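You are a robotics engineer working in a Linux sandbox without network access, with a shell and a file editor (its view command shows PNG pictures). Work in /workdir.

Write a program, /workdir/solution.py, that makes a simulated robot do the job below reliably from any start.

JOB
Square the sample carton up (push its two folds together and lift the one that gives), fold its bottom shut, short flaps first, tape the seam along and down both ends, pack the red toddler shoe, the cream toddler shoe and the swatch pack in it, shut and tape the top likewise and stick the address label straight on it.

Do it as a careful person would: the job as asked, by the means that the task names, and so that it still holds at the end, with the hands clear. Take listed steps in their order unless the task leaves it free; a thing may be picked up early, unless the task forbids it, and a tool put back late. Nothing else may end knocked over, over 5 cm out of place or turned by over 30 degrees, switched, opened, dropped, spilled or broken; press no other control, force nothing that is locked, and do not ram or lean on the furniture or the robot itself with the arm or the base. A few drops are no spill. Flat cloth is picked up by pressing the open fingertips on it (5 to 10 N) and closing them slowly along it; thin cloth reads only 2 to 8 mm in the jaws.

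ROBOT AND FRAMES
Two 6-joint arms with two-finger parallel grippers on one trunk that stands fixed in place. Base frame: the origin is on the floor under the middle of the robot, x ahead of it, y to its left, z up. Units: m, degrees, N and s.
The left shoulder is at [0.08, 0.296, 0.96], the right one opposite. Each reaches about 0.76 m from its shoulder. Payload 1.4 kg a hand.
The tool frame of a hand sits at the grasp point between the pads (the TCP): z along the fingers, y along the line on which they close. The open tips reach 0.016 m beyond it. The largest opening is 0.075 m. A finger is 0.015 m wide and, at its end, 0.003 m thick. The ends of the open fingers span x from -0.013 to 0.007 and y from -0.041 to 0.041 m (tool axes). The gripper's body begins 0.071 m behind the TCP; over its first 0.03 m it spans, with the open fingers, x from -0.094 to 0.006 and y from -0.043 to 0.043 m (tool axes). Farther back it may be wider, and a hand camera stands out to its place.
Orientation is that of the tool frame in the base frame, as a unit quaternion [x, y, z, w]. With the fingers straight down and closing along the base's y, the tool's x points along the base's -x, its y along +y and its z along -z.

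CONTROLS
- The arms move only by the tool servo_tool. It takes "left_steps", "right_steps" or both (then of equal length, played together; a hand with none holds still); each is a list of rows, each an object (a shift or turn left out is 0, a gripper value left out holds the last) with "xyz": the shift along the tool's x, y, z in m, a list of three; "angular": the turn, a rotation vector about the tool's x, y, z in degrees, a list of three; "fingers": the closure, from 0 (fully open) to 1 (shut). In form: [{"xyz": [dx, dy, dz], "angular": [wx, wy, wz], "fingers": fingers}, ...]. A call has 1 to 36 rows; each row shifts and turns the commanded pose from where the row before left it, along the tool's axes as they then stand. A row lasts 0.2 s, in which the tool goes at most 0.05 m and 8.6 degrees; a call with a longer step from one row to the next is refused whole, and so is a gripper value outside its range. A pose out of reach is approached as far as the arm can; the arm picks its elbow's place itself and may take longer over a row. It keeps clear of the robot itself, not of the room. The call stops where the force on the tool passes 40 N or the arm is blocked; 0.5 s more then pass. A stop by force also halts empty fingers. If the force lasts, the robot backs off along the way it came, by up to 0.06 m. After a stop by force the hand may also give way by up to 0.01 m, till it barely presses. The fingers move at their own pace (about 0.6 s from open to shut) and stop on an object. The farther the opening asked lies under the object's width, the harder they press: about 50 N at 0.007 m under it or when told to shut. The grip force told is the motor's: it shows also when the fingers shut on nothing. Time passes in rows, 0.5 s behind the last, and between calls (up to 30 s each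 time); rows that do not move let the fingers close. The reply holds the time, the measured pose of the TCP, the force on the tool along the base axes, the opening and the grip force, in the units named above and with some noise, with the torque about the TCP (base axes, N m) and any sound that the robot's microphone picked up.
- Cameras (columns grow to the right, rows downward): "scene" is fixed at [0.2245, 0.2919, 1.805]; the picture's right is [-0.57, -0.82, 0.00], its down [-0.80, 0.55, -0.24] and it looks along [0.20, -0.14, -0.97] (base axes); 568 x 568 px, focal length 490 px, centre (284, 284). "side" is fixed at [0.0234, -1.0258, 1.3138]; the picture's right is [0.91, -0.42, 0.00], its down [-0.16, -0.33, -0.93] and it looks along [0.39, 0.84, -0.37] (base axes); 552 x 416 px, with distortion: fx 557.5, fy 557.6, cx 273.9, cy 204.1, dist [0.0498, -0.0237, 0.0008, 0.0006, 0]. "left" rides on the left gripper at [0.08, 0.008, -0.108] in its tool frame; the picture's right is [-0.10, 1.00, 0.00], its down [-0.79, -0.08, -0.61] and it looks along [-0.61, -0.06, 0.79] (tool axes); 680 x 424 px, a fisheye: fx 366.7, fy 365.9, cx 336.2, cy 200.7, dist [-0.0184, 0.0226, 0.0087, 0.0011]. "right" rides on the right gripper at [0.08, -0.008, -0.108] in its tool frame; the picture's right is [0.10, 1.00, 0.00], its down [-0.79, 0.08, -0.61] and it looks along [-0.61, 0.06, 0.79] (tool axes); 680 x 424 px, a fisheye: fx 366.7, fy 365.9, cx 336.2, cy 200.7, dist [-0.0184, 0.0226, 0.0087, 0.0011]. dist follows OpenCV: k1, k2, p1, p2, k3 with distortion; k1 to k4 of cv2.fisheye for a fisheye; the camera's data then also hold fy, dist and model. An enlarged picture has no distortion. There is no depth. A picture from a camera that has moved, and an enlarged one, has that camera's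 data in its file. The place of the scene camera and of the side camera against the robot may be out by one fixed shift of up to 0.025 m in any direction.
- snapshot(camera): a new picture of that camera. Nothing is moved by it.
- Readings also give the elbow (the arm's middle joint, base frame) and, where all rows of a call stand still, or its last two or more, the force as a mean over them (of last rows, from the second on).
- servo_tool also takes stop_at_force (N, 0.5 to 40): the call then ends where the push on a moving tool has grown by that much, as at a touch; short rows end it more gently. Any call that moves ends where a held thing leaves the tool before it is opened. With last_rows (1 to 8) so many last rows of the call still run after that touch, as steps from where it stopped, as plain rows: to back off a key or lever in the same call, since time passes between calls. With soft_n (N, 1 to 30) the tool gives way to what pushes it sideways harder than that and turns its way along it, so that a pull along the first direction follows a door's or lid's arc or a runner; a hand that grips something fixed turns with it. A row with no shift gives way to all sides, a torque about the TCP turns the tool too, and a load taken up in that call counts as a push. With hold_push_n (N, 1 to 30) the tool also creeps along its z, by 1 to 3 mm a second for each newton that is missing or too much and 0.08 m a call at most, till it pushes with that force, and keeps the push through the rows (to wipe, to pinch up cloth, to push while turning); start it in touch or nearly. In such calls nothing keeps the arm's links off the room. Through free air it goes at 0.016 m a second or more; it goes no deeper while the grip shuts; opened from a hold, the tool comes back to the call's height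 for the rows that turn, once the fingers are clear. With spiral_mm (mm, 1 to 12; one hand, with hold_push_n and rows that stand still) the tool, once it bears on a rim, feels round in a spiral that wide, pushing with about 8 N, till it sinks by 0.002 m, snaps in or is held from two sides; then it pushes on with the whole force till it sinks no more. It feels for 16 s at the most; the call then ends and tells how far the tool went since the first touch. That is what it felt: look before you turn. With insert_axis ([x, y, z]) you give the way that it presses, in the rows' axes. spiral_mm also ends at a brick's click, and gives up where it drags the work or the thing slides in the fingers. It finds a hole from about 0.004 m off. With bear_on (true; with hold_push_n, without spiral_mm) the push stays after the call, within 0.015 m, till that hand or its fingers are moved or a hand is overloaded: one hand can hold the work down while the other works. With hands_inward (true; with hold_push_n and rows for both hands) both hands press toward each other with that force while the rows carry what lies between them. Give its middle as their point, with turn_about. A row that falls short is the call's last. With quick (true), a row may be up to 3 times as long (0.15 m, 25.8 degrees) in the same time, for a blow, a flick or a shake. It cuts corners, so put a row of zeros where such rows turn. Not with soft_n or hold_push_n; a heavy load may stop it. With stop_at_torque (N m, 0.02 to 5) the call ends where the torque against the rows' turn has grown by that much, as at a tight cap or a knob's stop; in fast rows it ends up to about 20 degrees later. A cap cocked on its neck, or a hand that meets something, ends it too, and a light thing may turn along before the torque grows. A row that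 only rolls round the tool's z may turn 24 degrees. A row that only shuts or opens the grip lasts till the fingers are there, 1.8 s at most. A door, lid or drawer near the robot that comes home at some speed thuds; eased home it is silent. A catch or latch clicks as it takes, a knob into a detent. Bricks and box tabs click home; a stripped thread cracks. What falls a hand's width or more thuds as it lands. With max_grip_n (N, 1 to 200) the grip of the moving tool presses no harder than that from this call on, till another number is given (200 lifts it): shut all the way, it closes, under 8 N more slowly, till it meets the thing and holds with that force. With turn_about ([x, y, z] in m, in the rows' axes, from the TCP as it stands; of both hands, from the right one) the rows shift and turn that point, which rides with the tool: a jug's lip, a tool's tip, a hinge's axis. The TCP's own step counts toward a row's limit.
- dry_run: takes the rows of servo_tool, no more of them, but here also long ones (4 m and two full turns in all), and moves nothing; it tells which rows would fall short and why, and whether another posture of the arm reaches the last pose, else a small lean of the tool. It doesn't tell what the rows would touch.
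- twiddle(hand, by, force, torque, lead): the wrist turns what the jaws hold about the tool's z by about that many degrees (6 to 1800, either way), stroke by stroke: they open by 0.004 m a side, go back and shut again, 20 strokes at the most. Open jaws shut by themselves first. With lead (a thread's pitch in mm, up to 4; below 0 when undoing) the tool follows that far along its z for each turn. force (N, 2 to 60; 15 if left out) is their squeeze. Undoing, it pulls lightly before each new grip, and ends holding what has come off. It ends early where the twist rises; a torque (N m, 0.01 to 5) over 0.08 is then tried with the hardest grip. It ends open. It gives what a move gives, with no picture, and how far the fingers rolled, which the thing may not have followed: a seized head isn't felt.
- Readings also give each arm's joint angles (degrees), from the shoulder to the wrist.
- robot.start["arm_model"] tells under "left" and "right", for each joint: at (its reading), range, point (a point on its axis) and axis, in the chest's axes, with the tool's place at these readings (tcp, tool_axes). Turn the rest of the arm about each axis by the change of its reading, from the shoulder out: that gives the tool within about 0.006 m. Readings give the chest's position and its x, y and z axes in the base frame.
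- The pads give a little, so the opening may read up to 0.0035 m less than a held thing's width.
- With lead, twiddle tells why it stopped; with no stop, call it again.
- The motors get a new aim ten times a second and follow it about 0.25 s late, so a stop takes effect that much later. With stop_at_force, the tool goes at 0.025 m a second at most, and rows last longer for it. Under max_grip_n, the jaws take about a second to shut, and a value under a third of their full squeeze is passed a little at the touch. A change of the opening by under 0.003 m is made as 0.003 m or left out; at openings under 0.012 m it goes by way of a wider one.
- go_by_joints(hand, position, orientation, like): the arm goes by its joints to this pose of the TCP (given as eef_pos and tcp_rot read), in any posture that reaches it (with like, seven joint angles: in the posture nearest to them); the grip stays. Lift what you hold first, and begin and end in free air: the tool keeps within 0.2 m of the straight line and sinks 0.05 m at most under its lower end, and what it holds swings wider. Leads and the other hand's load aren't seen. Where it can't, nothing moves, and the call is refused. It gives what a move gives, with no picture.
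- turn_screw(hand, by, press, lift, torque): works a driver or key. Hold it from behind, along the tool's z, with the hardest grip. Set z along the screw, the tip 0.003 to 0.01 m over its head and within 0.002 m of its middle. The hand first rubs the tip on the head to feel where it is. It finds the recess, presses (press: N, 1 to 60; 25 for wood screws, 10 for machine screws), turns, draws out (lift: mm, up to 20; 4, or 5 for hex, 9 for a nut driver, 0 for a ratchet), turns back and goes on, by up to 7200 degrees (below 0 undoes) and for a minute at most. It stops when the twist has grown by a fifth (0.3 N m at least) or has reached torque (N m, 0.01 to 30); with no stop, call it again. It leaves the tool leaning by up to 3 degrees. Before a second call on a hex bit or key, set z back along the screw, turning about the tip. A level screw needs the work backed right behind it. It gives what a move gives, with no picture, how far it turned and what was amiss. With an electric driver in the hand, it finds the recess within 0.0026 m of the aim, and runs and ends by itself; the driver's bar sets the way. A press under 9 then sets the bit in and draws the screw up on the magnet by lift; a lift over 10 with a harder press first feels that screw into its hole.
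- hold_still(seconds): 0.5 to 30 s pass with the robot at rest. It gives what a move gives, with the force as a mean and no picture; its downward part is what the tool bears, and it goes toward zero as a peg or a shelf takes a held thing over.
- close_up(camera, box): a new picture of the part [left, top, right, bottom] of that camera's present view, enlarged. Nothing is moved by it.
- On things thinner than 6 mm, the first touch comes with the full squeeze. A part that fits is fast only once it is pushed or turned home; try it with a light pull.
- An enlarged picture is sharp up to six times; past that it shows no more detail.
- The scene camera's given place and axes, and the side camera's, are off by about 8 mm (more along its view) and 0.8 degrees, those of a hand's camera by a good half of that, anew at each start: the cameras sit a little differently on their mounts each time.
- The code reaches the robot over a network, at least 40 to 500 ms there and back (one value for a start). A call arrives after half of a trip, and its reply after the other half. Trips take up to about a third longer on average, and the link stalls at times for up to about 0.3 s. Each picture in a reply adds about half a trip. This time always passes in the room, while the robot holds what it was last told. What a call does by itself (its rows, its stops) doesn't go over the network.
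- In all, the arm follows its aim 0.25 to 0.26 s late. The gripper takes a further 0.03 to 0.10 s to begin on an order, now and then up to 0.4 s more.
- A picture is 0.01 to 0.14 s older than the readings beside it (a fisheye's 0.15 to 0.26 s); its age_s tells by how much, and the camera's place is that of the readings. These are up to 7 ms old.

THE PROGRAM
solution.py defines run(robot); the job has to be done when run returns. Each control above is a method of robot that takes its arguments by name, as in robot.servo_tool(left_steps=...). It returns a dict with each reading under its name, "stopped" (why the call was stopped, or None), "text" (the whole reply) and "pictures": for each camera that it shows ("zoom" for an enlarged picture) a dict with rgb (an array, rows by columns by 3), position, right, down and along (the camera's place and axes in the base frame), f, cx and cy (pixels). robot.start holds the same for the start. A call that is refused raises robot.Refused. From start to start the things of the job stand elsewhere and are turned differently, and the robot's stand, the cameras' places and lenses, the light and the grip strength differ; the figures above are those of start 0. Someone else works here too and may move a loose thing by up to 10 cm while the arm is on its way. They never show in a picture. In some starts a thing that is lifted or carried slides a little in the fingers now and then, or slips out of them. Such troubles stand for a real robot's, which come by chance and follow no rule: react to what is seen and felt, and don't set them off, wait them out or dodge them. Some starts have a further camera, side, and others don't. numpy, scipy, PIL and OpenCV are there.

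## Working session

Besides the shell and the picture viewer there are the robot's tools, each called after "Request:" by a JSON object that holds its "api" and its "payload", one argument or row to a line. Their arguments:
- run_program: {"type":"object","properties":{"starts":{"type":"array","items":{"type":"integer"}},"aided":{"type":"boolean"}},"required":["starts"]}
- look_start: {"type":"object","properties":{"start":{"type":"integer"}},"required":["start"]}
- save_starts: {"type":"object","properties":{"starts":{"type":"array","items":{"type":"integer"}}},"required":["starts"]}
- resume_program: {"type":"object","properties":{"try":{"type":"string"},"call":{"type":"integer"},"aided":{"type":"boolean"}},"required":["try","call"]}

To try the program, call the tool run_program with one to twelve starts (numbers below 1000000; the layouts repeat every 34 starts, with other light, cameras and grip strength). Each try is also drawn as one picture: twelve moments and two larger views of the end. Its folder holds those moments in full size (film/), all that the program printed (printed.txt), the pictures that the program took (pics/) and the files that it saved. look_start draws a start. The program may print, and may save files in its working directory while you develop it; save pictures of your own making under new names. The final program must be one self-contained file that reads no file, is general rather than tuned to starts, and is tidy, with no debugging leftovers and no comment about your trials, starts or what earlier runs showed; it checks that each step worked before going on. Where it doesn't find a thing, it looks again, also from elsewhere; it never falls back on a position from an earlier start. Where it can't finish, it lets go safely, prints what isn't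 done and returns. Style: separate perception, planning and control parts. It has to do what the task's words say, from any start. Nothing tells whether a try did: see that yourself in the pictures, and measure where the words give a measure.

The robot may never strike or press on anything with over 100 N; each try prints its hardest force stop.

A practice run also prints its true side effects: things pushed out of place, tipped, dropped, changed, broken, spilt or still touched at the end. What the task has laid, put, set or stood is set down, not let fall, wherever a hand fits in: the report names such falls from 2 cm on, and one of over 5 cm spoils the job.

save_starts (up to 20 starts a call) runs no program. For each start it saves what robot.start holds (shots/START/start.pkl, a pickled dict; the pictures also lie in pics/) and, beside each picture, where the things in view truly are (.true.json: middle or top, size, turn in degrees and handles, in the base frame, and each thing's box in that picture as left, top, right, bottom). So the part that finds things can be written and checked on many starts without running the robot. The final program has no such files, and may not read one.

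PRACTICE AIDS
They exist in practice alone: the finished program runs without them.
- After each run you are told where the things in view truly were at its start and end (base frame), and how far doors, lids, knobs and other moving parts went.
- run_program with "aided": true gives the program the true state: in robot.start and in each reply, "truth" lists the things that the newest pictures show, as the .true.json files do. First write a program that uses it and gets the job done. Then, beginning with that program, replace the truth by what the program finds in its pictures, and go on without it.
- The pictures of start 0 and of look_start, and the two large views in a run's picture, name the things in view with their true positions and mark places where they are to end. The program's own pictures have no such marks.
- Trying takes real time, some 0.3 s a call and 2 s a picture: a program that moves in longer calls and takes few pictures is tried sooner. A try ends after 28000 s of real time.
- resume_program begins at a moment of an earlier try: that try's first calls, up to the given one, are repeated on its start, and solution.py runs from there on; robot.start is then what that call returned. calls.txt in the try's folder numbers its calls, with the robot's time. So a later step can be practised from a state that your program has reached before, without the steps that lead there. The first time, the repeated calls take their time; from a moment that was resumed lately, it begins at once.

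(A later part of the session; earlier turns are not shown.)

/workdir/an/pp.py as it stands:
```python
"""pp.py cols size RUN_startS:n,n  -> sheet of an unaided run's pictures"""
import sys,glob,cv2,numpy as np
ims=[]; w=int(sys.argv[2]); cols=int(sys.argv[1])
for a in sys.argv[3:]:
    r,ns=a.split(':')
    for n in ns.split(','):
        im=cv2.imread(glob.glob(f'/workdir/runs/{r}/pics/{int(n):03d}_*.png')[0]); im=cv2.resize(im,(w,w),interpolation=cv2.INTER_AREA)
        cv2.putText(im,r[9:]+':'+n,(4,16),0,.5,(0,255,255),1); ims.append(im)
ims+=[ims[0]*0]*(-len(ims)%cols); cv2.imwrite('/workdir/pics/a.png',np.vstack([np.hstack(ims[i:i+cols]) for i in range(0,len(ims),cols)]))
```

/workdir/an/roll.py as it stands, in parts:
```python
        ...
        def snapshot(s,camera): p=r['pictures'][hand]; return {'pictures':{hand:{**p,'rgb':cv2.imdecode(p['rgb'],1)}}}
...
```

```bash
cd /workdir && cat src/d_control.py; cat dev/h.py; cat dev/x183.py
```

```text
# ======================================================================================================
# CONTROL
# ======================================================================================================

JOINT_FRICTION = np.array([0.33, 0.9, 0.85, 0.85, 0.8, 0.85])
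JOINT_STIFFNESS = np.radians([80, 80, 80, 10, 10, 10.0])
ROWS_PER_CALL, ROW_SHIFT, ROW_TURN = 36, 0.049, 8.5
SLIGHT_LACK = 0.022


class Blocked(Trouble):
    """A move ended before its last row."""


class Arms:
    """Drives the soft arms: each command leads its aim by what joint friction, pushes and loads take away."""

    def __init__(self, robot):
        self.robot = robot
        self.reading = robot.start
        self.heard = ''
        self.error = {hand: (np.zeros(6), ZERO) for hand in SIDE}
        self.command, self.doubt, self.sense, self.aim = {}, {}, {}, {}
        for hand in SIDE:
            self.aim[hand] = Aim(ZERO, EYE, self.opening(hand))
            self._restart(hand)

    def read_pose(self, hand):
        return np.array(self.reading[hand + '_eef_pos']), Rotation.from_quat(self.reading[hand + '_tcp_rot']).as_matrix()

    def pose(self, hand):
        """Pose of the tool, with the measured error of the readings taken out."""
        offsets, shift = self.error[hand]
        tcp, axes, _, _ = forward(hand, self.joints(hand) + offsets)
        return tcp + shift, axes

    def point(self, hand):
        """Where the aimed point of the tool has got to."""
        tcp, axes = self.pose(hand)
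        return tcp + axes @ self.aim[hand].at

    def lag(self, hand):
        return self.aim[hand].point - self.point(hand)

    def joints(self, hand):
        return np.delete(self.reading[hand + '_joint angles'], 2)

    def true_joints(self, hand):
        """The joint angles with which a flawless arm would have the tool's pose."""
        return inverse(hand, *self.pose(hand))[0]

    def correct(self, error):
        """Takes up each arm's measured joint offsets and shift."""
        self.error = error
        for hand in SIDE:
            tcp, axes = self.pose(hand)
            self.aim[hand] = Aim(tcp, axes, self.aim[hand].opening, at=ZERO)

    def opening(self, hand):
        return self.reading[hand + '_grip_width']

    def wait(self, seconds):
        self.reading = self.robot.hold_still(seconds=seconds)

    def grip(self, hand, opening, force=200):
        self.aim[hand] = replace(self.aim[hand], opening=opening)
        self.reading = self.robot.servo_tool(**{hand + '_steps': [{'fingers': 1 - opening / FULL_OPENING}]}, max_grip_n=force)
        self.doubt[hand] += 9 * ('out of reach' in self.reading['text'])

    def settle(self, *hands):
        """Takes out what free hands still lack of their aims."""
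        for _ in range(2):
            late = [hand for hand in hands if np.linalg.norm(self.lag(hand)) > 0.0025]
            for hand in late:
                self.doubt[hand] += 3
            if late:
                self.move({hand: [self.aim[hand]] for hand in late})

    def relieve(self, hand):
        """Raises a hand until it no longer presses on what it has set down, so that it does not lunge when it opens."""
        for _ in range(5):
            if self.reading[hand + '_contact_force'][2] > 6.5:
                self.work({hand: [self.aim[hand].shifted(UP * 0.006)]})

    def where(self, hand):
        """The aim at which the hand would rest where it is."""
        return replace(self.aim[hand], point=self.point(hand), axes=self.pose(hand)[1], push=ZERO)

    def work(self, paths, step=0.012, swing=5):
        """Moves hands that are in touch with something."""
        self.move(paths, step, swing, free=False)

    def move(self, paths, step=0.03, swing=7, free=True):
        """Takes the hands through their lists of aims in step with each other."""
        self.heard = ''
        for _ in range(4):
            paths = self._play(self._sample(paths, step, swing), free)
            if not paths:
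                return
        raise Blocked('the fingers keep catching')

    def _play(self, fine, free):
        """Gives the aims that remain if the robot stops because open fingers have lost touch with the work."""
        leads = {hand: self._lead(hand, aims, free) for hand, aims in fine.items()}
        poses = {hand: list(zip(*forward(hand, lead[0])[:2], [aim.opening for aim in fine[hand]])) for hand, lead in leads.items()}
        goals = [dict(zip(poses, together)) for together in zip(*poses.values())]
        done = 0
        while done <= len(goals):
            rows = list(itertools.islice(self._rows(goals + goals[-1:], done), ROWS_PER_CALL))
            played, lost = self._send([row for _, row in rows])
            done = (math.floor if played == ROWS_PER_CALL else math.ceil)(rows[played - 1][0])
            if lost and not fine.get(lost, [self.aim[lost]])[-1].opening:
                raise Blocked('what the fingers held has left them')
            if lost:
                return {hand: aims[min(done, len(aims)) - 1:] for hand, aims in fine.items()}
        for hand, (commands, expected, sense) in leads.items():
            self.aim[hand], self.sense[hand] = fine[hand][-1], sense
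            self.doubt[hand] += 0.25
            if free and np.allclose(self.command[hand][0], poses[hand][-1][0]):
                self._reckon(hand, *forward(hand, commands[-1] + self.joints(hand) - expected)[:2])
        return None

    def _reckon(self, hand, tcp, axes):
        """Draws the command, which is known only as a sum of rows, toward the one that the readings point to."""
        old_tcp, old_axes = self.command[hand]
        off = max(np.linalg.norm(tcp - old_tcp) / 0.02, angle_between(old_axes, axes) / 6)
        doubt = self.doubt[hand] + 3 * (off > 0.5)
        trust = doubt / (doubt + 1) / max(off, 1)
        self.command[hand], self.doubt[hand] = (old_tcp + (tcp - old_tcp) * trust, slerp(old_axes, axes, trust)), doubt * (1 - trust)

    def _rows(self, goals, first):
        """Poses no more than a row apart, each with the number of goals that are reached by then."""
        last = dict(self.command)
        for index in range(first, len(goals)):
            legs = {hand: (*last[hand][:2], *pose) for hand, pose in goals[index].items()}
            count = math.ceil(max(max(np.linalg.norm(p1 - p0) / ROW_SHIFT, angle_between(r0, r1) / ROW_TURN, 1)
                                  for p0, r0, p1, r1, _ in legs.values()))
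            for share in np.arange(1, count + 1) / count:
                yield index + share, {hand: (p0 + (p1 - p0) * share, slerp(r0, r1, share), opening)
                                      for hand, (p0, r0, p1, r1, opening) in legs.items()}
            last = goals[index]

    def _send(self, rows):
        """One call. Tells how many rows were played, for a row that falls short is the last, and which hand lost its hold."""
        before, steps = [self.command] + rows, {hand + '_steps': [] for hand in rows[0]}
        for last, row in zip(before, rows):
            for hand, (tcp, axes, opening) in row.items():
                back = last[hand][1].T
                steps[hand + '_steps'].append({'xyz': (back @ (tcp - last[hand][0])).tolist(), 'angular': rotvec(back @ axes).tolist(),
                                               'fingers': float(np.clip(1 - opening / FULL_OPENING, 0, 1))})
        self.reading = self.robot.servo_tool(**steps)
        text, reason = self.reading['text'], self.reading['stopped']
        self.heard += ' '.join(line for line in text.splitlines() if 'heard' in line)
        if reason:
            for hand in SIDE:
                self._restart(hand)
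            lost = re.search(r'row (\d+) \((left|right) hand\): the held thing left', reason)
            if not lost:
                raise Blocked(reason)
            return int(lost[1]), lost[2]
        short = re.findall(r'(left|right) hand out of reach.*?row (\d+).*?short by ([\d.]+) m', text)
        played = min([int(row) for _, row, _ in short] + [len(rows)])
        self.command = {**self.command, **{hand: pose[:2] for hand, pose in rows[played - 1].items()}}
        for hand, _, lack in short:
            (p0, r0), (p1, r1) = before[played - 1][hand][:2], self.command[hand]
            back = min((float(lack) + 1e-4) / (np.linalg.norm(p1 - p0) + 1e-4), 1)
            self.command[hand], self.doubt[hand] = (p1 + (p0 - p1) * back, slerp(r1, r0, back)), 9.0
        if any(float(lack) > SLIGHT_LACK for _, _, lack in short):
            self.aim = {hand: self.where(hand) for hand in SIDE}
            raise Blocked('the aim is out of reach')
        return played, None

    def _restart(self, hand):
        """Takes up the place where the hand stands as its command."""
        self.command[hand], self.doubt[hand], self.sense[hand] = self.read_pose(hand), 9.0, np.zeros(6)
        self.aim[hand] = self.where(hand)

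    def _sample(self, paths, step, swing):
        fine = {hand: [self.aim[hand]] for hand in paths}
        for index in range(max(len(path) for path in paths.values())):
            legs = {hand: (fine[hand][-1], path[min(index, len(path) - 1)]) for hand, path in paths.items()}
            count = max(max(np.linalg.norm(goal.tcp - start.tcp) / step, angle_between(start.axes, goal.axes) / swing,
                            np.linalg.norm(goal.push - start.push) / 4, abs(goal.weight - start.weight) / 0.5, 1)
                        for start, goal in legs.values())
            count = math.ceil(count - 1e-3)
            for hand, (start, goal) in legs.items():
                fine[hand] += [start.toward(goal, (row + 1) / count) for row in range(count)]
        return fine

    def _lead(self, hand, aims, free):
        """Joint commands for the aims, where the joints should then end, and which way each last turned."""
        offsets, shift = self.error[hand]
        wanted = inverse(hand, np.array([aim.tcp - shift for aim in aims]), np.array([aim.axes for aim in aims]))[0] - offsets
        wanted = wanted.clip(JOINT_LOW + 1, JOINT_HIGH - 1)
        expected, sense, commands = self.joints(hand) if free else wanted[0], self.sense[hand], []
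        for index, aim in enumerate(aims):
            change = wanted[max(index, 1)] - expected
            moving = np.abs(change) > (0.12 if free else 0.03)
            sense = np.where(moving, np.sign(change), sense)
            if index:
                expected = np.where(moving, wanted[index], expected)
            lift = UP * aim.weight
            wrench = np.r_[aim.push + lift, np.cross(aim.axes @ aim.at, aim.push) + np.cross(aim.axes @ aim.weight_at, lift)]
            give = jacobian(hand, wanted[index]).T @ wrench / JOINT_STIFFNESS if wrench.any() else 0
            commands.append(np.clip(expected + JOINT_FRICTION * sense + give, JOINT_LOW + 0.3, JOINT_HIGH - 0.3))
        return np.array(commands), expected, sense

# ---------------- dev harness ----------------
import sys as _sys, pickle as _pk, time as _time, traceback as _tb, os as _os
np.set_printoptions(precision=3, suppress=True, linewidth=200)
_logf = None
_print = print
def _p(*a):
    _print(*a, file=_logf, flush=True)
def _print2(*a):
    _p('!!', *a); _print(*a)
class _Rec:
    def __init__(s, robot, calls):
        s._r = robot; s.Refused = robot.Refused; s._f = open('log.pkl', 'wb'); s.calls = calls; s.start = robot.start; s.T = {}; s.fresh = set(); s.npic = 0; s.time = 0
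        s._note(robot.start); _pk.dump(('start', {'call': calls}, s._code(robot.start)), s._f)
    def _note(s, r):
        s.time = r.get('time', s.time); s.fresh = set()
        for t in r.get('truth') or []:
            n = t['name']
            if n == 'toddler shoe': n = 'red shoe' if t['size'][2] < 0.0445 else 'cream shoe'
            n = n.replace('sample carton ', ''); s.T[n] = t; s.fresh.add(n)
    @staticmethod
    def _code(r): return {**r, 'pictures': {k: {**p, 'rgb': cv2.imencode('.png', np.asarray(p['rgb'], np.uint8))[1]} for k, p in r.get('pictures', {}).items()}}
    def __getattr__(s, name):
        def call(**kw):
            r = getattr(s._r, name)(**kw); s.calls += 1; s._note(r); _pk.dump((name, kw, s._code(r)), s._f); s._f.flush()
            if r.get('pictures'): _p('   pic', s.calls, name, kw['camera'])
            return r
        return call
def _true_carton(T, fresh):
    th = [abs(o - T[k]['now']) for k, o in (('right wall', 0), ('left wall', 0), ('back wall', 180)) if k in fresh]
    def fit(t):
        c, s = cos_sin(t); u = np.array([c, 0, s]); n = np.array([-s, 0, c]); A = []; B = []
        mid = {'front': np.zeros(3), 'left': np.array([-.12, 0, .0018]) + .085 * u + .0018 * n, 'right': np.array([.12, 0, .0018]) + .085 * u - .0018 * n, 'back': .17 * u + [0, 0, .0036]}
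        for k, m in mid.items():
            if k + ' wall' in fresh: A.append(m); B.append(T[k + ' wall']['centre'])
            for e, sg in (('bottom', -1), ('top', 1)):
                if f'{k} {e} flap' in fresh: A.append(m + LEFTWARD * sg * (.0505 if k in ('front', 'back') else .0468)); B.append(T[f'{k} {e} flap']['pivot'])
        if len(A) < 3 or np.linalg.svd(np.array(A) - np.mean(A, 0))[1][1] < .02: return None
        A = np.array(A); B = np.array(B); R, e = Rotation.align_vectors(B - B.mean(0), A - A.mean(0)); R = R.as_matrix()
        return e, B.mean(0) + R @ (.085 * u + [0, 0, .0018] - A.mean(0)), R, t
    return fit(th[0] if th else 90)
def _mm(v): return '[' + ' '.join('%d' % round(x * 1000) for x in v) + ']'
def _state(r):
    c = _true_carton(r.T, r.fresh); g = lambda k: '%d' % r.T[k]['now'] if k in r.fresh else '-'
    return ('c%s h%d t%d w%d ' % (_mm(c[1]), heading_of(c[2][:, 0]), math.degrees(math.asin(np.clip(c[2][2, 1], -1, 1))), c[3]) if c else '') + ' '.join(e[0] + ':' + ','.join(g(f'{k} {e} flap') for k in ('left', 'right', 'front', 'back')) for e in ('bottom', 'top'))
_TRUE = {'gun': ('red tape gun', Gun, 0, 360), 'label': ('address label', Label, -90, 360), 'red shoe': ('red shoe', Shoe, 0, 180), 'cream shoe': ('cream shoe', Shoe, 0, 180), 'swatch pack': ('swatch pack', Swatch, 0, 180)}
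def _held(r, job):
    k = job.held and _TRUE[job.held.name][0]
    if k not in r.fresh: return ''
    tcp, R = job.arms.pose(job.held.hand); t = r.T[k]
    return 'H%s' % _mm((t['centre'] - tcp) @ R) + (' y%d t%d' % (t['yaw'], t['tilt']) if job.held.name != 'gun' else '')
def _hook(r, job):
    G = globals(); move = Arms.move
    def move2(self, paths, *a, **k):
        f = _sys._getframe(1); tag = []
        while f and len(tag) < 3:
            if isinstance(f.f_locals.get('self'), Job) or f.f_code.co_name == 'settle': tag.append(f.f_code.co_name)
            ph = f.f_locals.get('phases') or getattr(f.f_locals.get('stroke'), 'phases', None)
            if isinstance(ph, dict):
                tag += [n.upper() for n, p in ph.items() if p is paths or n == f.f_locals.get('name')]; break
            f = f.f_back
        try: move(self, paths, *a, **k)
        finally:
            _p('%3d %4ds %-24s' % (r.calls, r.time, '.'.join(tag)), ' '.join('%s%s%s' % (h[0], _mm(self.lag(h)), 'f%d' % np.linalg.norm(self.aim[h].push) if self.aim[h].push.any() else '') for h in paths), _state(r), _held(r, job), ' '.join(w for w in self.heard.replace(',', ' ').split() if w.isalpha()))
    Arms.move = move2
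    grip = Arms.grip
    def grip2(self, hand, opening, *a):
        if SHOTS and not opening: r.snapshot(camera=hand)
        if SHOTS and opening and job.held: r.snapshot(camera=hand)
        grip(self, hand, opening, *a); tcp, R = self.pose(hand)
        n = min((n for n in r.T if n in [v[0] for v in _TRUE.values()]), key=lambda n: np.linalg.norm(tcp - r.T[n]['centre']), default=None)
        _p('%3d grip %s %.3f -> %.4f' % (r.calls, hand, opening, self.opening(hand)), n and (n, n in r.fresh, 'in tool', _mm((r.T[n]['centre'] - tcp) @ R), 'at', _mm(r.T[n]['centre']), r.T[n]['yaw'], r.T[n]['tilt']))
    Arms.grip = grip2
    def diff(tag, f, t, per):
        bad = f is None or t is not None and (np.linalg.norm((f.centre - t.centre)[:2]) > .014 or abs(wrap(f.heading - t.heading, per)) > 8)
        _p('   SEE', tag, 'NONE' if f is None else '%s %.1f' % (_mm(f.centre[:2]), f.heading), 'err %s %.1f' % (_mm((f.centre - t.centre)[:2]), wrap(f.heading - t.heading, per)) if f and t else '', 'shear %.0f' % f.shear if getattr(f, 'shear', 0) else '', 'BAD' * bool(bad and f))
        return bad
    li = Look.__init__; seef = open('see.pkl', 'wb')
    def li2(self, view, white, balls=()): li(self, view, white, balls); self.args = white, balls, r.calls
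    Look.__init__ = li2
    def rec(name, look, args, f, t):
        d = lambda o: o and (type(o).__name__, vars(o))
        _pk.dump((name, look.view.origin, look.view.axes, *look.args, [d(a) for a in args], d(f), d(t)), seef); seef.flush()
    def finder(name, fn):
        def find(look):
            f = fn(look); k, C, o, per = _TRUE[name]; t = C(np.array(r.T[k]['centre']), r.T[k]['yaw'] + o) if k in r.T else None
            rec(name, look, (), f, t)
            if name == 'gun' and (f and f.cant or k in r.fresh and r.T[k]['tilt']): _p('   CANT', f and f.cant, 'true', k in r.fresh and (r.T[k]['tilt'], r.T[k]['centre'], r.T[k]['yaw'], r.T[k]['handles'][0][2]))
            if t and not f and not (look.view.shows(look.view.project(t.centre)) and look.at(look.hidden, [t.centre])[0] < .5): return f
            return t if diff(name, f, t, per) and HELP and t else f
        return find
    for n in FINDERS: FINDERS[n] = finder(n, FINDERS[n])
    fc = G['find_carton']
    def fc2(look, e, *a, **k):
        t0 = _time.process_time(); f = fc(look, e, *a, **k); c = _true_carton(r.T, r.fresh)
        a = (e, *a); e = f or e; t = c and replace(e, centre=c[1], heading=e.heading + wrap(heading_of(c[2][:, 0]) - e.heading, 180))
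        rec('carton', look, a, f, t); free = look.hidden[look.view.silhouette(e.boxes())].mean() < .05
        return t if diff('carton %.1fs' % (_time.process_time() - t0), f, t, 180) and HELP and t and (f or free) else f
    G['find_carton'] = fc2
    fl = G['find_label_on_carton']; ib = G['is_background']
    def fl2(look, e):
        f, c = fl(look, e); k = r.T['address label']; t = Label(np.array(k['centre']), k['yaw'] - 90); rec('label over', look, (e,), f, t); tc = _true_carton(r.T, set(r.T))
        diff('label over %s z%d t%d dh %s true dh %.1f' % (_mm((t.centre - c.centre)[:2] @ c.axes[:2, :2]), (t.centre[2] - c.top) * 1000, k['tilt'], f and round(f.heading - c.heading, 1), wrap(t.heading - heading_of(tc[2][:, 0]), 180)), f, t, 180); return f, c
    G['find_label_on_carton'] = fl2
    fh = G['find_held_gun']
    def fh2(look, m, a):
        d, s = fh(look, m, a); _p('   HELD droop %.1f slide %.1f' % (d, s @ a[:, 2] * 1000)); _pk.dump(('held', look.view.origin, look.view.axes, *look.args, m, a, vars(job.carton)), seef); seef.flush(); return d, s
    G['find_held_gun'] = fh2
    def ib2(views):
        a, b = (cv2.getRectSubPix(v.rgb, (15, 9), v.project(p).tolist()).mean((0, 1)) + 4 for v, p in views); _p('   BG', views[0][0].project(views[0][1]).round(), (b / a).round(2)); return ib(views)
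    G['is_background'] = ib2
    take = Job.lift
    def take2(self, *a):
        take(self, *a)
        if SHOTS: r.snapshot(camera=self.held.hand)
    Job.lift = take2
    ready = Job.ready
    def ready2(self, plan):
        s = ready(self, plan); _p('   PLAN strain %.2f' % s.strain); return s
    Job.ready = ready2
    fr = G['find_route']
    def fr2(*a):
        t0 = _time.process_time(); w = fr(*a)
        if w[1] > .002: _p('   ROUTE', a[0], 'fails by %.3f %.1fs' % (w[1], _time.process_time() - t0))
        return w
    G['find_route'] = fr2
    solve = Calibration.solve
    def solve2(self):
        a = solve(self); c = _true_carton(r.T, r.fresh); _p('   CAL %.2f' % a, _mm(self.scene_error[0]), {h: (o.round(1), _mm(s)) for h, (o, s) in self.arm_error.items()}, c and _mm((self.flat.centre - c[1])[:2])); return a
    Calibration.solve = solve2
_CLASSES = {n: c for n, c in list(globals().items()) if isinstance(c, type) and c.__module__ == __name__}
def _blank_job():
    G = globals(); A, E = Arms, Eyes; G['Arms'] = G['Eyes'] = lambda r: None
    j = Job(None); G['Arms'], G['Eyes'] = A, E; return j
def run(robot):
    global _logf
    _logf = open('trace.txt', 'w'); r = _Rec(robot, int(RES[1]) if RES else 0); first = 0
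    class P(_pk.Pickler):
        def persistent_id(s, o): return 'robot' if o is r else o.__name__ if isinstance(o, type) and _CLASSES.get(o.__name__) is o else None
    class U(_pk.Unpickler):
        def persistent_load(s, i): return r if i == 'robot' else _CLASSES[i]
    if RES: first, job, r.T = U(open(f'/workdir/runs/{RES[0]}/ck{RES[1]}.pkl', 'rb')).load()
    else: job = Job(r)
    for k in ('carton', 'station'):
        c = getattr(job, k)
        if isinstance(c, Carton) and len(c.upper) == 2: setattr(job, k, replace(c, upper=c.upper + c.upper[1:], lower=c.lower + c.lower[1:]))
    for k, v in vars(Job(r) if not RES else _blank_job()).items(): vars(job).setdefault(k, v)
    vars(job.roller_trim).setdefault('offsets', ROLLER_SWAYS); vars(job.grasp_trim).setdefault('offsets', GRASP_SWAYS)
    globals()['TRIES'] = TRIES if RETRY else 1; globals()['print'] = _print2; _hook(r, job); t0 = _time.time()
    for i, (name, step) in list(enumerate(job.steps()))[first:STOP]:
        job.arms.reading = {k: v for k, v in job.arms.reading.items() if k != 'pictures'}; job.eyes.scene.rgb = job.eyes.scene.rgb[..., :0]
        P(open(f'ck{r.calls}.pkl', 'wb')).dump((i, job, r.T)); _p(f'=== {i} {name} (call {r.calls}, real {_time.time() - t0:.0f}s)')
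        try: step()
        except Exception as e:
            _p(_tb.format_exc()[-900:] if not isinstance(e, Trouble) else 'TROUBLE %s' % e); print('FAILED', i, name, repr(e)[:200]); r.snapshot(camera='scene'); return
    print('done', r.time)
def run(robot):
    global _logf
    _logf = open('trace.txt', 'w'); r = _Rec(robot, 448)
    class U(_pk.Unpickler):
        def persistent_load(s, i): return r if i == 'robot' else _CLASSES[i]
    _, job, _T = U(open('/workdir/runs/094_start183/ck388.pkl', 'rb')).load()
    a = job.arms; a.reading = robot.start
    for h in SIDE: a.aim[h] = Aim(ZERO, EYE, a.opening(h), at=OUTER_CORNER); a._restart(h)
    globals()['print'] = _print2; _hook(r, job)
    job.carton = Carton(np.array([.3807, -.0365, TABLE]), -67.6, OPEN, SHUT); job.let_go(); job.see_carton(job.carton)
    for name, step in job.steps()[12:14]: _p('===', name); step()
```

```bash
cd /workdir && ls runs/098_start208/film; cat > dev/peek.py <<'E'
def run(robot):
    s = robot.start
    for h in ('left', 'right'): print(h, s[h + '_eef_pos'], s[h + '_contact_force'], s[h + '_grip_width'])
    robot.snapshot(camera='scene')
    try: robot.snapshot(camera='side')
    except robot.Refused: pass
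    robot.snapshot(camera='left'); robot.snapshot(camera='right')
E
cp dev/peek.py solution.py; python3 an/pp.py 5 320 098_start214:309,310,319,322,332,334,336,339,342,344,353,355,357,361,365
```

```text
00_0s.png
01_24s.png
02_46s.png
03_71s.png
04_94s.png
05_139s.png
06_170s.png
07_216s.png
08_265s.png
09_339s.png
10_412s.png
11_515s.png
```

View /workdir/pics/a.png

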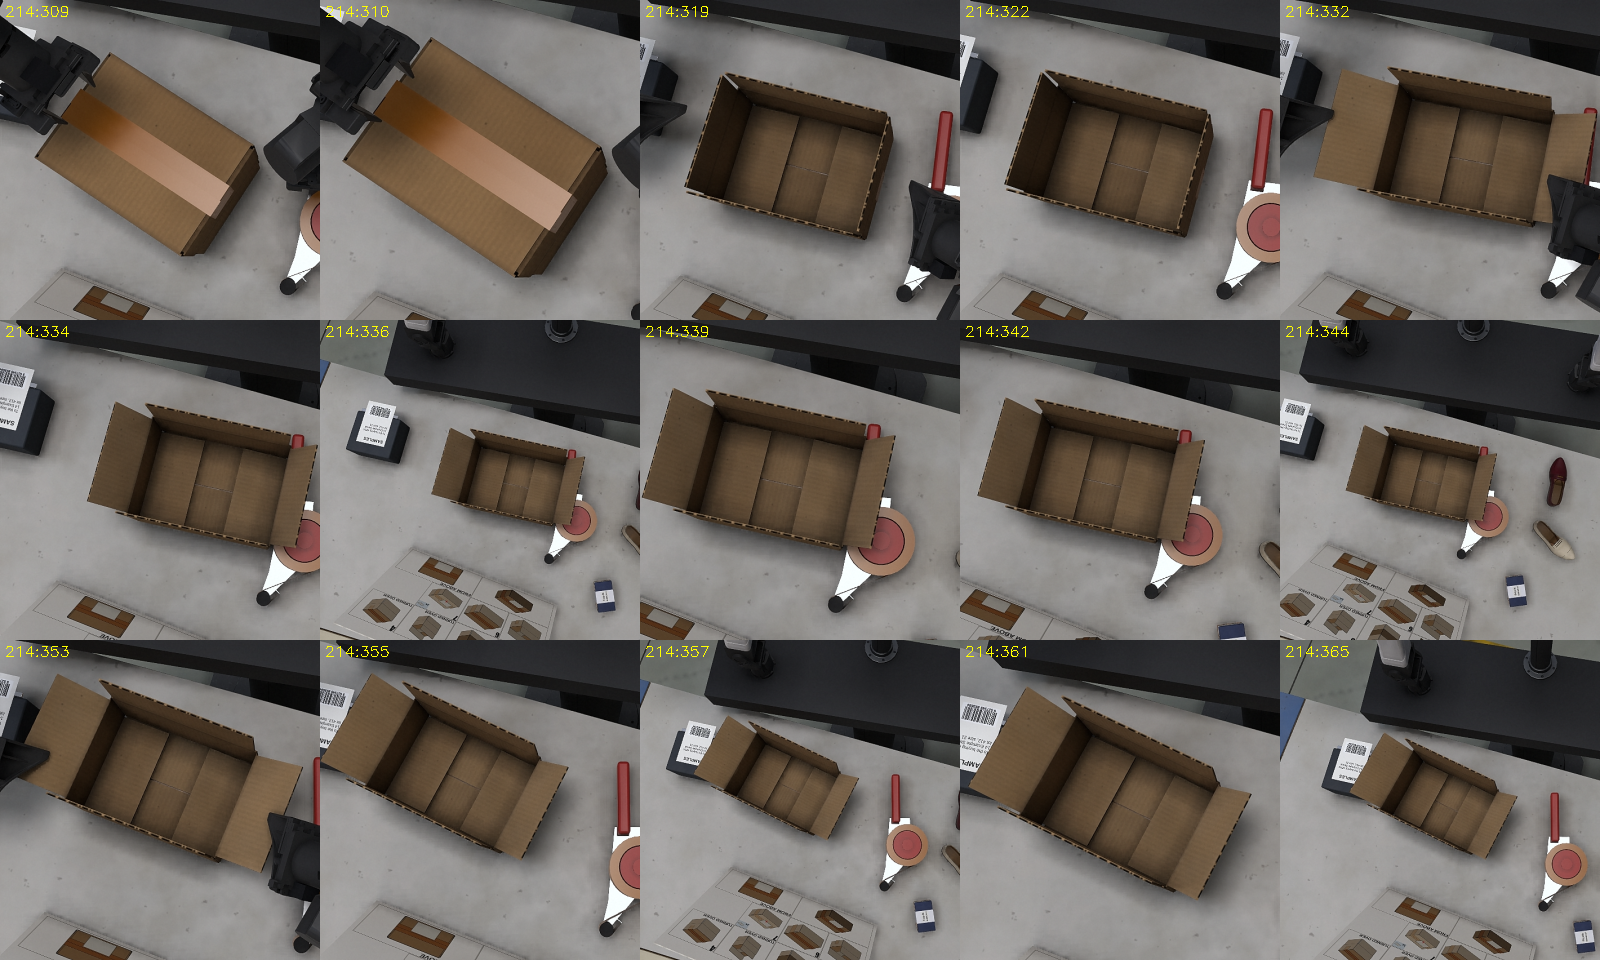

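Request:
{"api": "resume_program", "payload": {
  "try": "098_start208",
  "call": 129
}}

```text
start 208: the program ran to its end; ended at 356 s after 4 calls; force stops 0; side effects: parcel back is still touched; parcel front bottom is still touched; picture: runs/099_start208/film.png
truly, at the start (base frame, m): toddler shoe middle [0.532, 0.359, 0.762], turned -160.0 degrees; sample carton inside top [0.463, 0.017, 0.828], turned -83.0 degrees; toddler shoe middle [0.543, 0.508, 0.763], turned 174.0 degrees; swatch pack middle [0.674, 0.367, 0.752], turned -167.0 degrees; address label middle [0.589, -0.348, 0.815], turned -106.0 degrees; sample carton front bottom flap middle [0.414, 0.011, 0.742], turned to 0.0 degrees (shut 90.0, open 0.0); sample carton left bottom flap middle [0.413, 0.046, 0.749], turned to 0.0 degrees (shut 90.0, open 0.0); sample carton back bottom flap middle [0.435, -0.158, 0.752], turned to 0.0 degrees (shut 90.0, open 0.0); sample carton right bottom flap middle [0.443, -0.192, 0.745], turned to -0.0 degrees (shut 90.0, open 0.0); sample carton left wall middle [0.503, 0.057, 0.749], turned to 2.0 degrees (shut 90.0, open 0.0); sample carton back wall middle [0.528, -0.146, 0.752], turned to 178.0 degrees (shut 90.0, open 0.0); sample carton right wall middle [0.533, -0.181, 0.745], turned to 2.0 degrees (shut 90.0, open 0.0); sample carton left top flap middle [0.592, 0.068, 0.749], turned to 0.0 degrees (shut 90.0, open 0.0); sample carton front top flap middle [0.6, 0.034, 0.742], turned to 0.0 degrees (shut 90.0, open 0.0); sample carton back top flap middle [0.621, -0.135, 0.752], turned to 0.0 degrees (shut 90.0, open 0.0)
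truly, at the end (base frame, m): sample carton middle [0.464, 0.025, 0.876], turned -142.0 degrees; toddler shoe middle [0.532, 0.359, 0.762], turned -160.0 degrees; sample carton inside top [0.517, -0.044, 0.921], turned -142.0 degrees; toddler shoe middle [0.543, 0.508, 0.763], turned 174.0 degrees; swatch pack middle [0.674, 0.367, 0.752], turned -167.0 degrees; address label middle [0.589, -0.348, 0.815], turned -106.0 degrees; sample carton front bottom flap middle [0.478, 0.006, 0.963], turned to 33.3 degrees (shut 90.0, open 0.0); sample carton back bottom flap middle [0.549, -0.097, 0.962], turned to 35.2 degrees (shut 90.0, open 0.0); sample carton back wall middle [0.565, -0.116, 0.876], turned to 92.2 degrees (shut 90.0, open 0.0); sample carton right bottom flap middle [0.452, -0.095, 0.916], turned to 99.9 degrees (shut 90.0, open 0.0); sample carton left bottom flap middle [0.575, 0.004, 0.922], turned to 92.1 degrees (shut 90.0, open 0.0); sample carton right wall middle [0.418, -0.12, 0.876], turned to 87.8 degrees (shut 90.0, open 0.0); sample carton back top flap middle [0.566, -0.117, 0.783], turned to -2.2 degrees (shut 90.0, open 0.0); sample carton left wall middle [0.611, 0.029, 0.876], turned to 87.8 degrees (shut 90.0, open 0.0); sample carton right top flap middle [0.418, -0.12, 0.787], turned to -0.0 degrees (shut 90.0, open 0.0); sample carton front top flap middle [0.464, 0.024, 0.783], turned to 1.8 degrees (shut 90.0, open 0.0)
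truly, parts that move: sample carton front bottom flap turns from 90 (shut) to 0 (open) degrees: 0 at the start, -0.2 to 60.5 on the way, 33.3 at the end; sample carton left bottom flap turns from 90 (shut) to 0 (open) degrees: 0 at the start, 0 to 151.4 on the way, 92.1 at the end; sample carton back bottom flap turns from 90 (shut) to 0 (open) degrees: 0 at the start, -6.2 to 35.7 on the way, 35.2 at the end; sample carton right bottom flap turns from 90 (shut) to 0 (open) degrees: -0 at the start, -0 to 163.9 on the way, 99.9 at the end; sample carton left wall turns from 90 (shut) to 0 (open) degrees: 2 at the start, 2 to 135 on the way, 87.8 at the end; sample carton back wall turns from 90 (shut) to 0 (open) degrees: 178 at the start, 45 to 178 on the way, 92.2 at the end; sample carton right wall turns from 90 (shut) to 0 (open) degrees: 2 at the start, 2 to 135 on the way, 87.8 at the end; sample carton left top flap turns from 90 (shut) to 0 (open) degrees: 0 at the start, 0 to 0 on the way, -0 at the end
left [0.4716, -0.0055, 0.999] [-0.2, 1.6, 1.6] 0.0
right [0.5293, -0.1487, 0.9278] [-3.0, -3.9, 21.5] 0.0
```

Request:
{"api": "resume_program", "payload": {
  "try": "098_start208",
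  "call": 130
}}

```text
start 208: the program ran to its end; ended at 360 s after 4 calls; force stops 0; side effects: parcel front bottom is still touched; parcel back bottom is still touched; picture: runs/100_start208/film.png
truly, at the start (base frame, m): toddler shoe middle [0.532, 0.359, 0.762], turned -160.0 degrees; sample carton inside top [0.463, 0.017, 0.828], turned -83.0 degrees; toddler shoe middle [0.543, 0.508, 0.763], turned 174.0 degrees; swatch pack middle [0.674, 0.367, 0.752], turned -167.0 degrees; address label middle [0.589, -0.348, 0.815], turned -106.0 degrees; sample carton front bottom flap middle [0.414, 0.011, 0.742], turned to 0.0 degrees (shut 90.0, open 0.0); sample carton left bottom flap middle [0.413, 0.046, 0.749], turned to 0.0 degrees (shut 90.0, open 0.0); sample carton back bottom flap middle [0.435, -0.158, 0.752], turned to 0.0 degrees (shut 90.0, open 0.0); sample carton right bottom flap middle [0.443, -0.192, 0.745], turned to -0.0 degrees (shut 90.0, open 0.0); sample carton left wall middle [0.503, 0.057, 0.749], turned to 2.0 degrees (shut 90.0, open 0.0); sample carton back wall middle [0.528, -0.146, 0.752], turned to 178.0 degrees (shut 90.0, open 0.0); sample carton right wall middle [0.533, -0.181, 0.745], turned to 2.0 degrees (shut 90.0, open 0.0); sample carton left top flap middle [0.592, 0.068, 0.749], turned to 0.0 degrees (shut 90.0, open 0.0); sample carton front top flap middle [0.6, 0.034, 0.742], turned to 0.0 degrees (shut 90.0, open 0.0); sample carton back top flap middle [0.621, -0.135, 0.752], turned to 0.0 degrees (shut 90.0, open 0.0)
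truly, at the end (base frame, m): sample carton middle [0.474, 0.062, 0.876], turned -166.0 degrees; toddler shoe middle [0.532, 0.359, 0.762], turned -160.0 degrees; sample carton inside top [0.495, -0.022, 0.921], turned -166.0 degrees; toddler shoe middle [0.543, 0.508, 0.763], turned 174.0 degrees; swatch pack middle [0.674, 0.367, 0.752], turned -167.0 degrees; address label middle [0.589, -0.348, 0.815], turned -106.0 degrees; sample carton back bottom flap middle [0.514, -0.086, 0.965], turned to 27.8 degrees (shut 90.0, open 0.0); sample carton left bottom flap middle [0.573, -0.004, 0.922], turned to 91.7 degrees (shut 90.0, open 0.0); sample carton back wall middle [0.519, -0.106, 0.876], turned to 88.9 degrees (shut 90.0, open 0.0); sample carton back top flap middle [0.519, -0.105, 0.783], turned to 1.1 degrees (shut 90.0, open 0.0); sample carton left wall middle [0.615, 0.008, 0.876], turned to 91.1 degrees (shut 90.0, open 0.0); sample carton front bottom flap middle [0.479, 0.04, 0.964], turned to 31.9 degrees (shut 90.0, open 0.0); sample carton right bottom flap middle [0.419, -0.04, 0.916], turned to 99.6 degrees (shut 90.0, open 0.0); sample carton right wall middle [0.378, -0.051, 0.876], turned to 91.1 degrees (shut 90.0, open 0.0); sample carton right top flap middle [0.378, -0.051, 0.787], turned to -0.0 degrees (shut 90.0, open 0.0); sample carton front top flap middle [0.474, 0.062, 0.783], turned to 0.9 degrees (shut 90.0, open 0.0)
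truly, parts that move: sample carton front bottom flap turns from 90 (shut) to 0 (open) degrees: 0 at the start, 0 to 33.3 on the way, 31.9 at the end; sample carton left bottom flap turns from 90 (shut) to 0 (open) degrees: 0 at the start, 0 to 92.1 on the way, 91.7 at the end; sample carton back bottom flap turns from 90 (shut) to 0 (open) degrees: 0 at the start, 0 to 35.2 on the way, 27.8 at the end; sample carton right bottom flap turns from 90 (shut) to 0 (open) degrees: -0 at the start, -0 to 99.9 on the way, 99.6 at the end; sample carton left wall turns from 90 (shut) to 0 (open) degrees: 2 at the start, 2 to 91.1 on the way, 91.1 at the end; sample carton back wall turns from 90 (shut) to 0 (open) degrees: 178 at the start, 88.9 to 178 on the way, 88.9 at the end; sample carton right wall turns from 90 (shut) to 0 (open) degrees: 2 at the start, 2 to 91.1 on the way, 91.1 at the end; sample carton left top flap turns from 90 (shut) to 0 (open) degrees: 0 at the start, 0 to 0 on the way, 0 at the end
left [0.5329, -0.0569, 0.9359] [-0.9, 4.1, 6.1] 0.0
right [0.464, -0.1667, 0.8401] [0.8, -2.7, 1.3] 0.0
```

Request:
{"api": "resume_program", "payload": {
  "try": "098_start208",
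  "call": 131
}}

```text
start 208: the program ran to its end; ended at 365 s after 4 calls; force stops 0; side effects: parcel back bottom is still touched; picture: runs/101_start208/film.png
truly, at the start (base frame, m): toddler shoe middle [0.532, 0.359, 0.762], turned -160.0 degrees; sample carton inside top [0.463, 0.017, 0.828], turned -83.0 degrees; toddler shoe middle [0.543, 0.508, 0.763], turned 174.0 degrees; swatch pack middle [0.674, 0.367, 0.752], turned -167.0 degrees; address label middle [0.589, -0.348, 0.815], turned -106.0 degrees; sample carton front bottom flap middle [0.414, 0.011, 0.742], turned to 0.0 degrees (shut 90.0, open 0.0); sample carton left bottom flap middle [0.413, 0.046, 0.749], turned to 0.0 degrees (shut 90.0, open 0.0); sample carton back bottom flap middle [0.435, -0.158, 0.752], turned to 0.0 degrees (shut 90.0, open 0.0); sample carton right bottom flap middle [0.443, -0.192, 0.745], turned to -0.0 degrees (shut 90.0, open 0.0); sample carton left wall middle [0.503, 0.057, 0.749], turned to 2.0 degrees (shut 90.0, open 0.0); sample carton back wall middle [0.528, -0.146, 0.752], turned to 178.0 degrees (shut 90.0, open 0.0); sample carton right wall middle [0.533, -0.181, 0.745], turned to 2.0 degrees (shut 90.0, open 0.0); sample carton left top flap middle [0.592, 0.068, 0.749], turned to 0.0 degrees (shut 90.0, open 0.0); sample carton front top flap middle [0.6, 0.034, 0.742], turned to 0.0 degrees (shut 90.0, open 0.0); sample carton back top flap middle [0.621, -0.135, 0.752], turned to 0.0 degrees (shut 90.0, open 0.0)
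truly, at the end (base frame, m): sample carton middle [0.477, 0.065, 0.876], turned -168.0 degrees; toddler shoe middle [0.532, 0.359, 0.762], turned -160.0 degrees; sample carton inside top [0.496, -0.02, 0.921], turned -168.0 degrees; toddler shoe middle [0.543, 0.508, 0.763], turned 174.0 degrees; swatch pack middle [0.674, 0.367, 0.752], turned -167.0 degrees; address label middle [0.589, -0.348, 0.815], turned -106.0 degrees; sample carton back bottom flap middle [0.515, -0.087, 0.967], turned to 23.3 degrees (shut 90.0, open 0.0); sample carton left bottom flap middle [0.575, -0.004, 0.922], turned to 91.4 degrees (shut 90.0, open 0.0); sample carton back wall middle [0.518, -0.104, 0.876], turned to 88.6 degrees (shut 90.0, open 0.0); sample carton front bottom flap middle [0.482, 0.044, 0.965], turned to 29.7 degrees (shut 90.0, open 0.0); sample carton left wall middle [0.617, 0.006, 0.876], turned to 91.4 degrees (shut 90.0, open 0.0); sample carton right bottom flap middle [0.42, -0.035, 0.916], turned to 99.6 degrees (shut 90.0, open 0.0); sample carton back top flap middle [0.518, -0.104, 0.783], turned to 0.6 degrees (shut 90.0, open 0.0); sample carton right wall middle [0.379, -0.045, 0.876], turned to 91.4 degrees (shut 90.0, open 0.0); sample carton front top flap middle [0.477, 0.064, 0.783], turned to 0.9 degrees (shut 90.0, open 0.0); sample carton right top flap middle [0.379, -0.045, 0.787], turned to -0.0 degrees (shut 90.0, open 0.0)
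truly, parts that move: sample carton front bottom flap turns from 90 (shut) to 0 (open) degrees: 0 at the start, 0 to 33.3 on the way, 29.7 at the end; sample carton left bottom flap turns from 90 (shut) to 0 (open) degrees: 0 at the start, 0 to 92.1 on the way, 91.4 at the end; sample carton back bottom flap turns from 90 (shut) to 0 (open) degrees: 0 at the start, 0 to 35.2 on the way, 23.3 at the end; sample carton right bottom flap turns from 90 (shut) to 0 (open) degrees: -0 at the start, -0 to 99.9 on the way, 99.6 at the end; sample carton left wall turns from 90 (shut) to 0 (open) degrees: 2 at the start, 2 to 91.4 on the way, 91.4 at the end; sample carton back wall turns from 90 (shut) to 0 (open) degrees: 178 at the start, 88.6 to 178 on the way, 88.6 at the end; sample carton right wall turns from 90 (shut) to 0 (open) degrees: 2 at the start, 2 to 91.4 on the way, 91.4 at the end; sample carton left top flap turns from 90 (shut) to 0 (open) degrees: 0 at the start, 0 to 0 on the way, 0 at the end
left [0.5355, -0.0539, 0.9313] [-3.9, 2.7, -1.4] 0.008
right [0.4523, -0.1854, 0.9367] [0.2, 0.6, -1.6] 0.008
```

```bash
cd /workdir && ls runs/099_start208/pics runs/101_start208/pics | grep png | tr '\n' ' '; python3 - <<'E'
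import cv2,glob,numpy as np
rows=[]
for r in ('099','100','101'):
    fs=sorted(glob.glob(f'/workdir/runs/{r}_start208/pics/*.png'))[-4:]
    ims=[]
    for f in fs:
        im=cv2.imread(f)
        if 'scene' in f: h,w=im.shape[:2]; im=im[h//5:4*h//5,w//5:4*w//5]
        ims.append(cv2.resize(im,(int(im.shape[1]*330/im.shape[0]),330)))
    rows.append(np.hstack(ims))
cv2.imwrite('/workdir/pics/a.png',np.vstack(rows))
E
```

```text
161_scene.png 162_side.png 163_left.png 164_right.png 164_scene.png 165_side.png 166_left.png 167_right.png 
```

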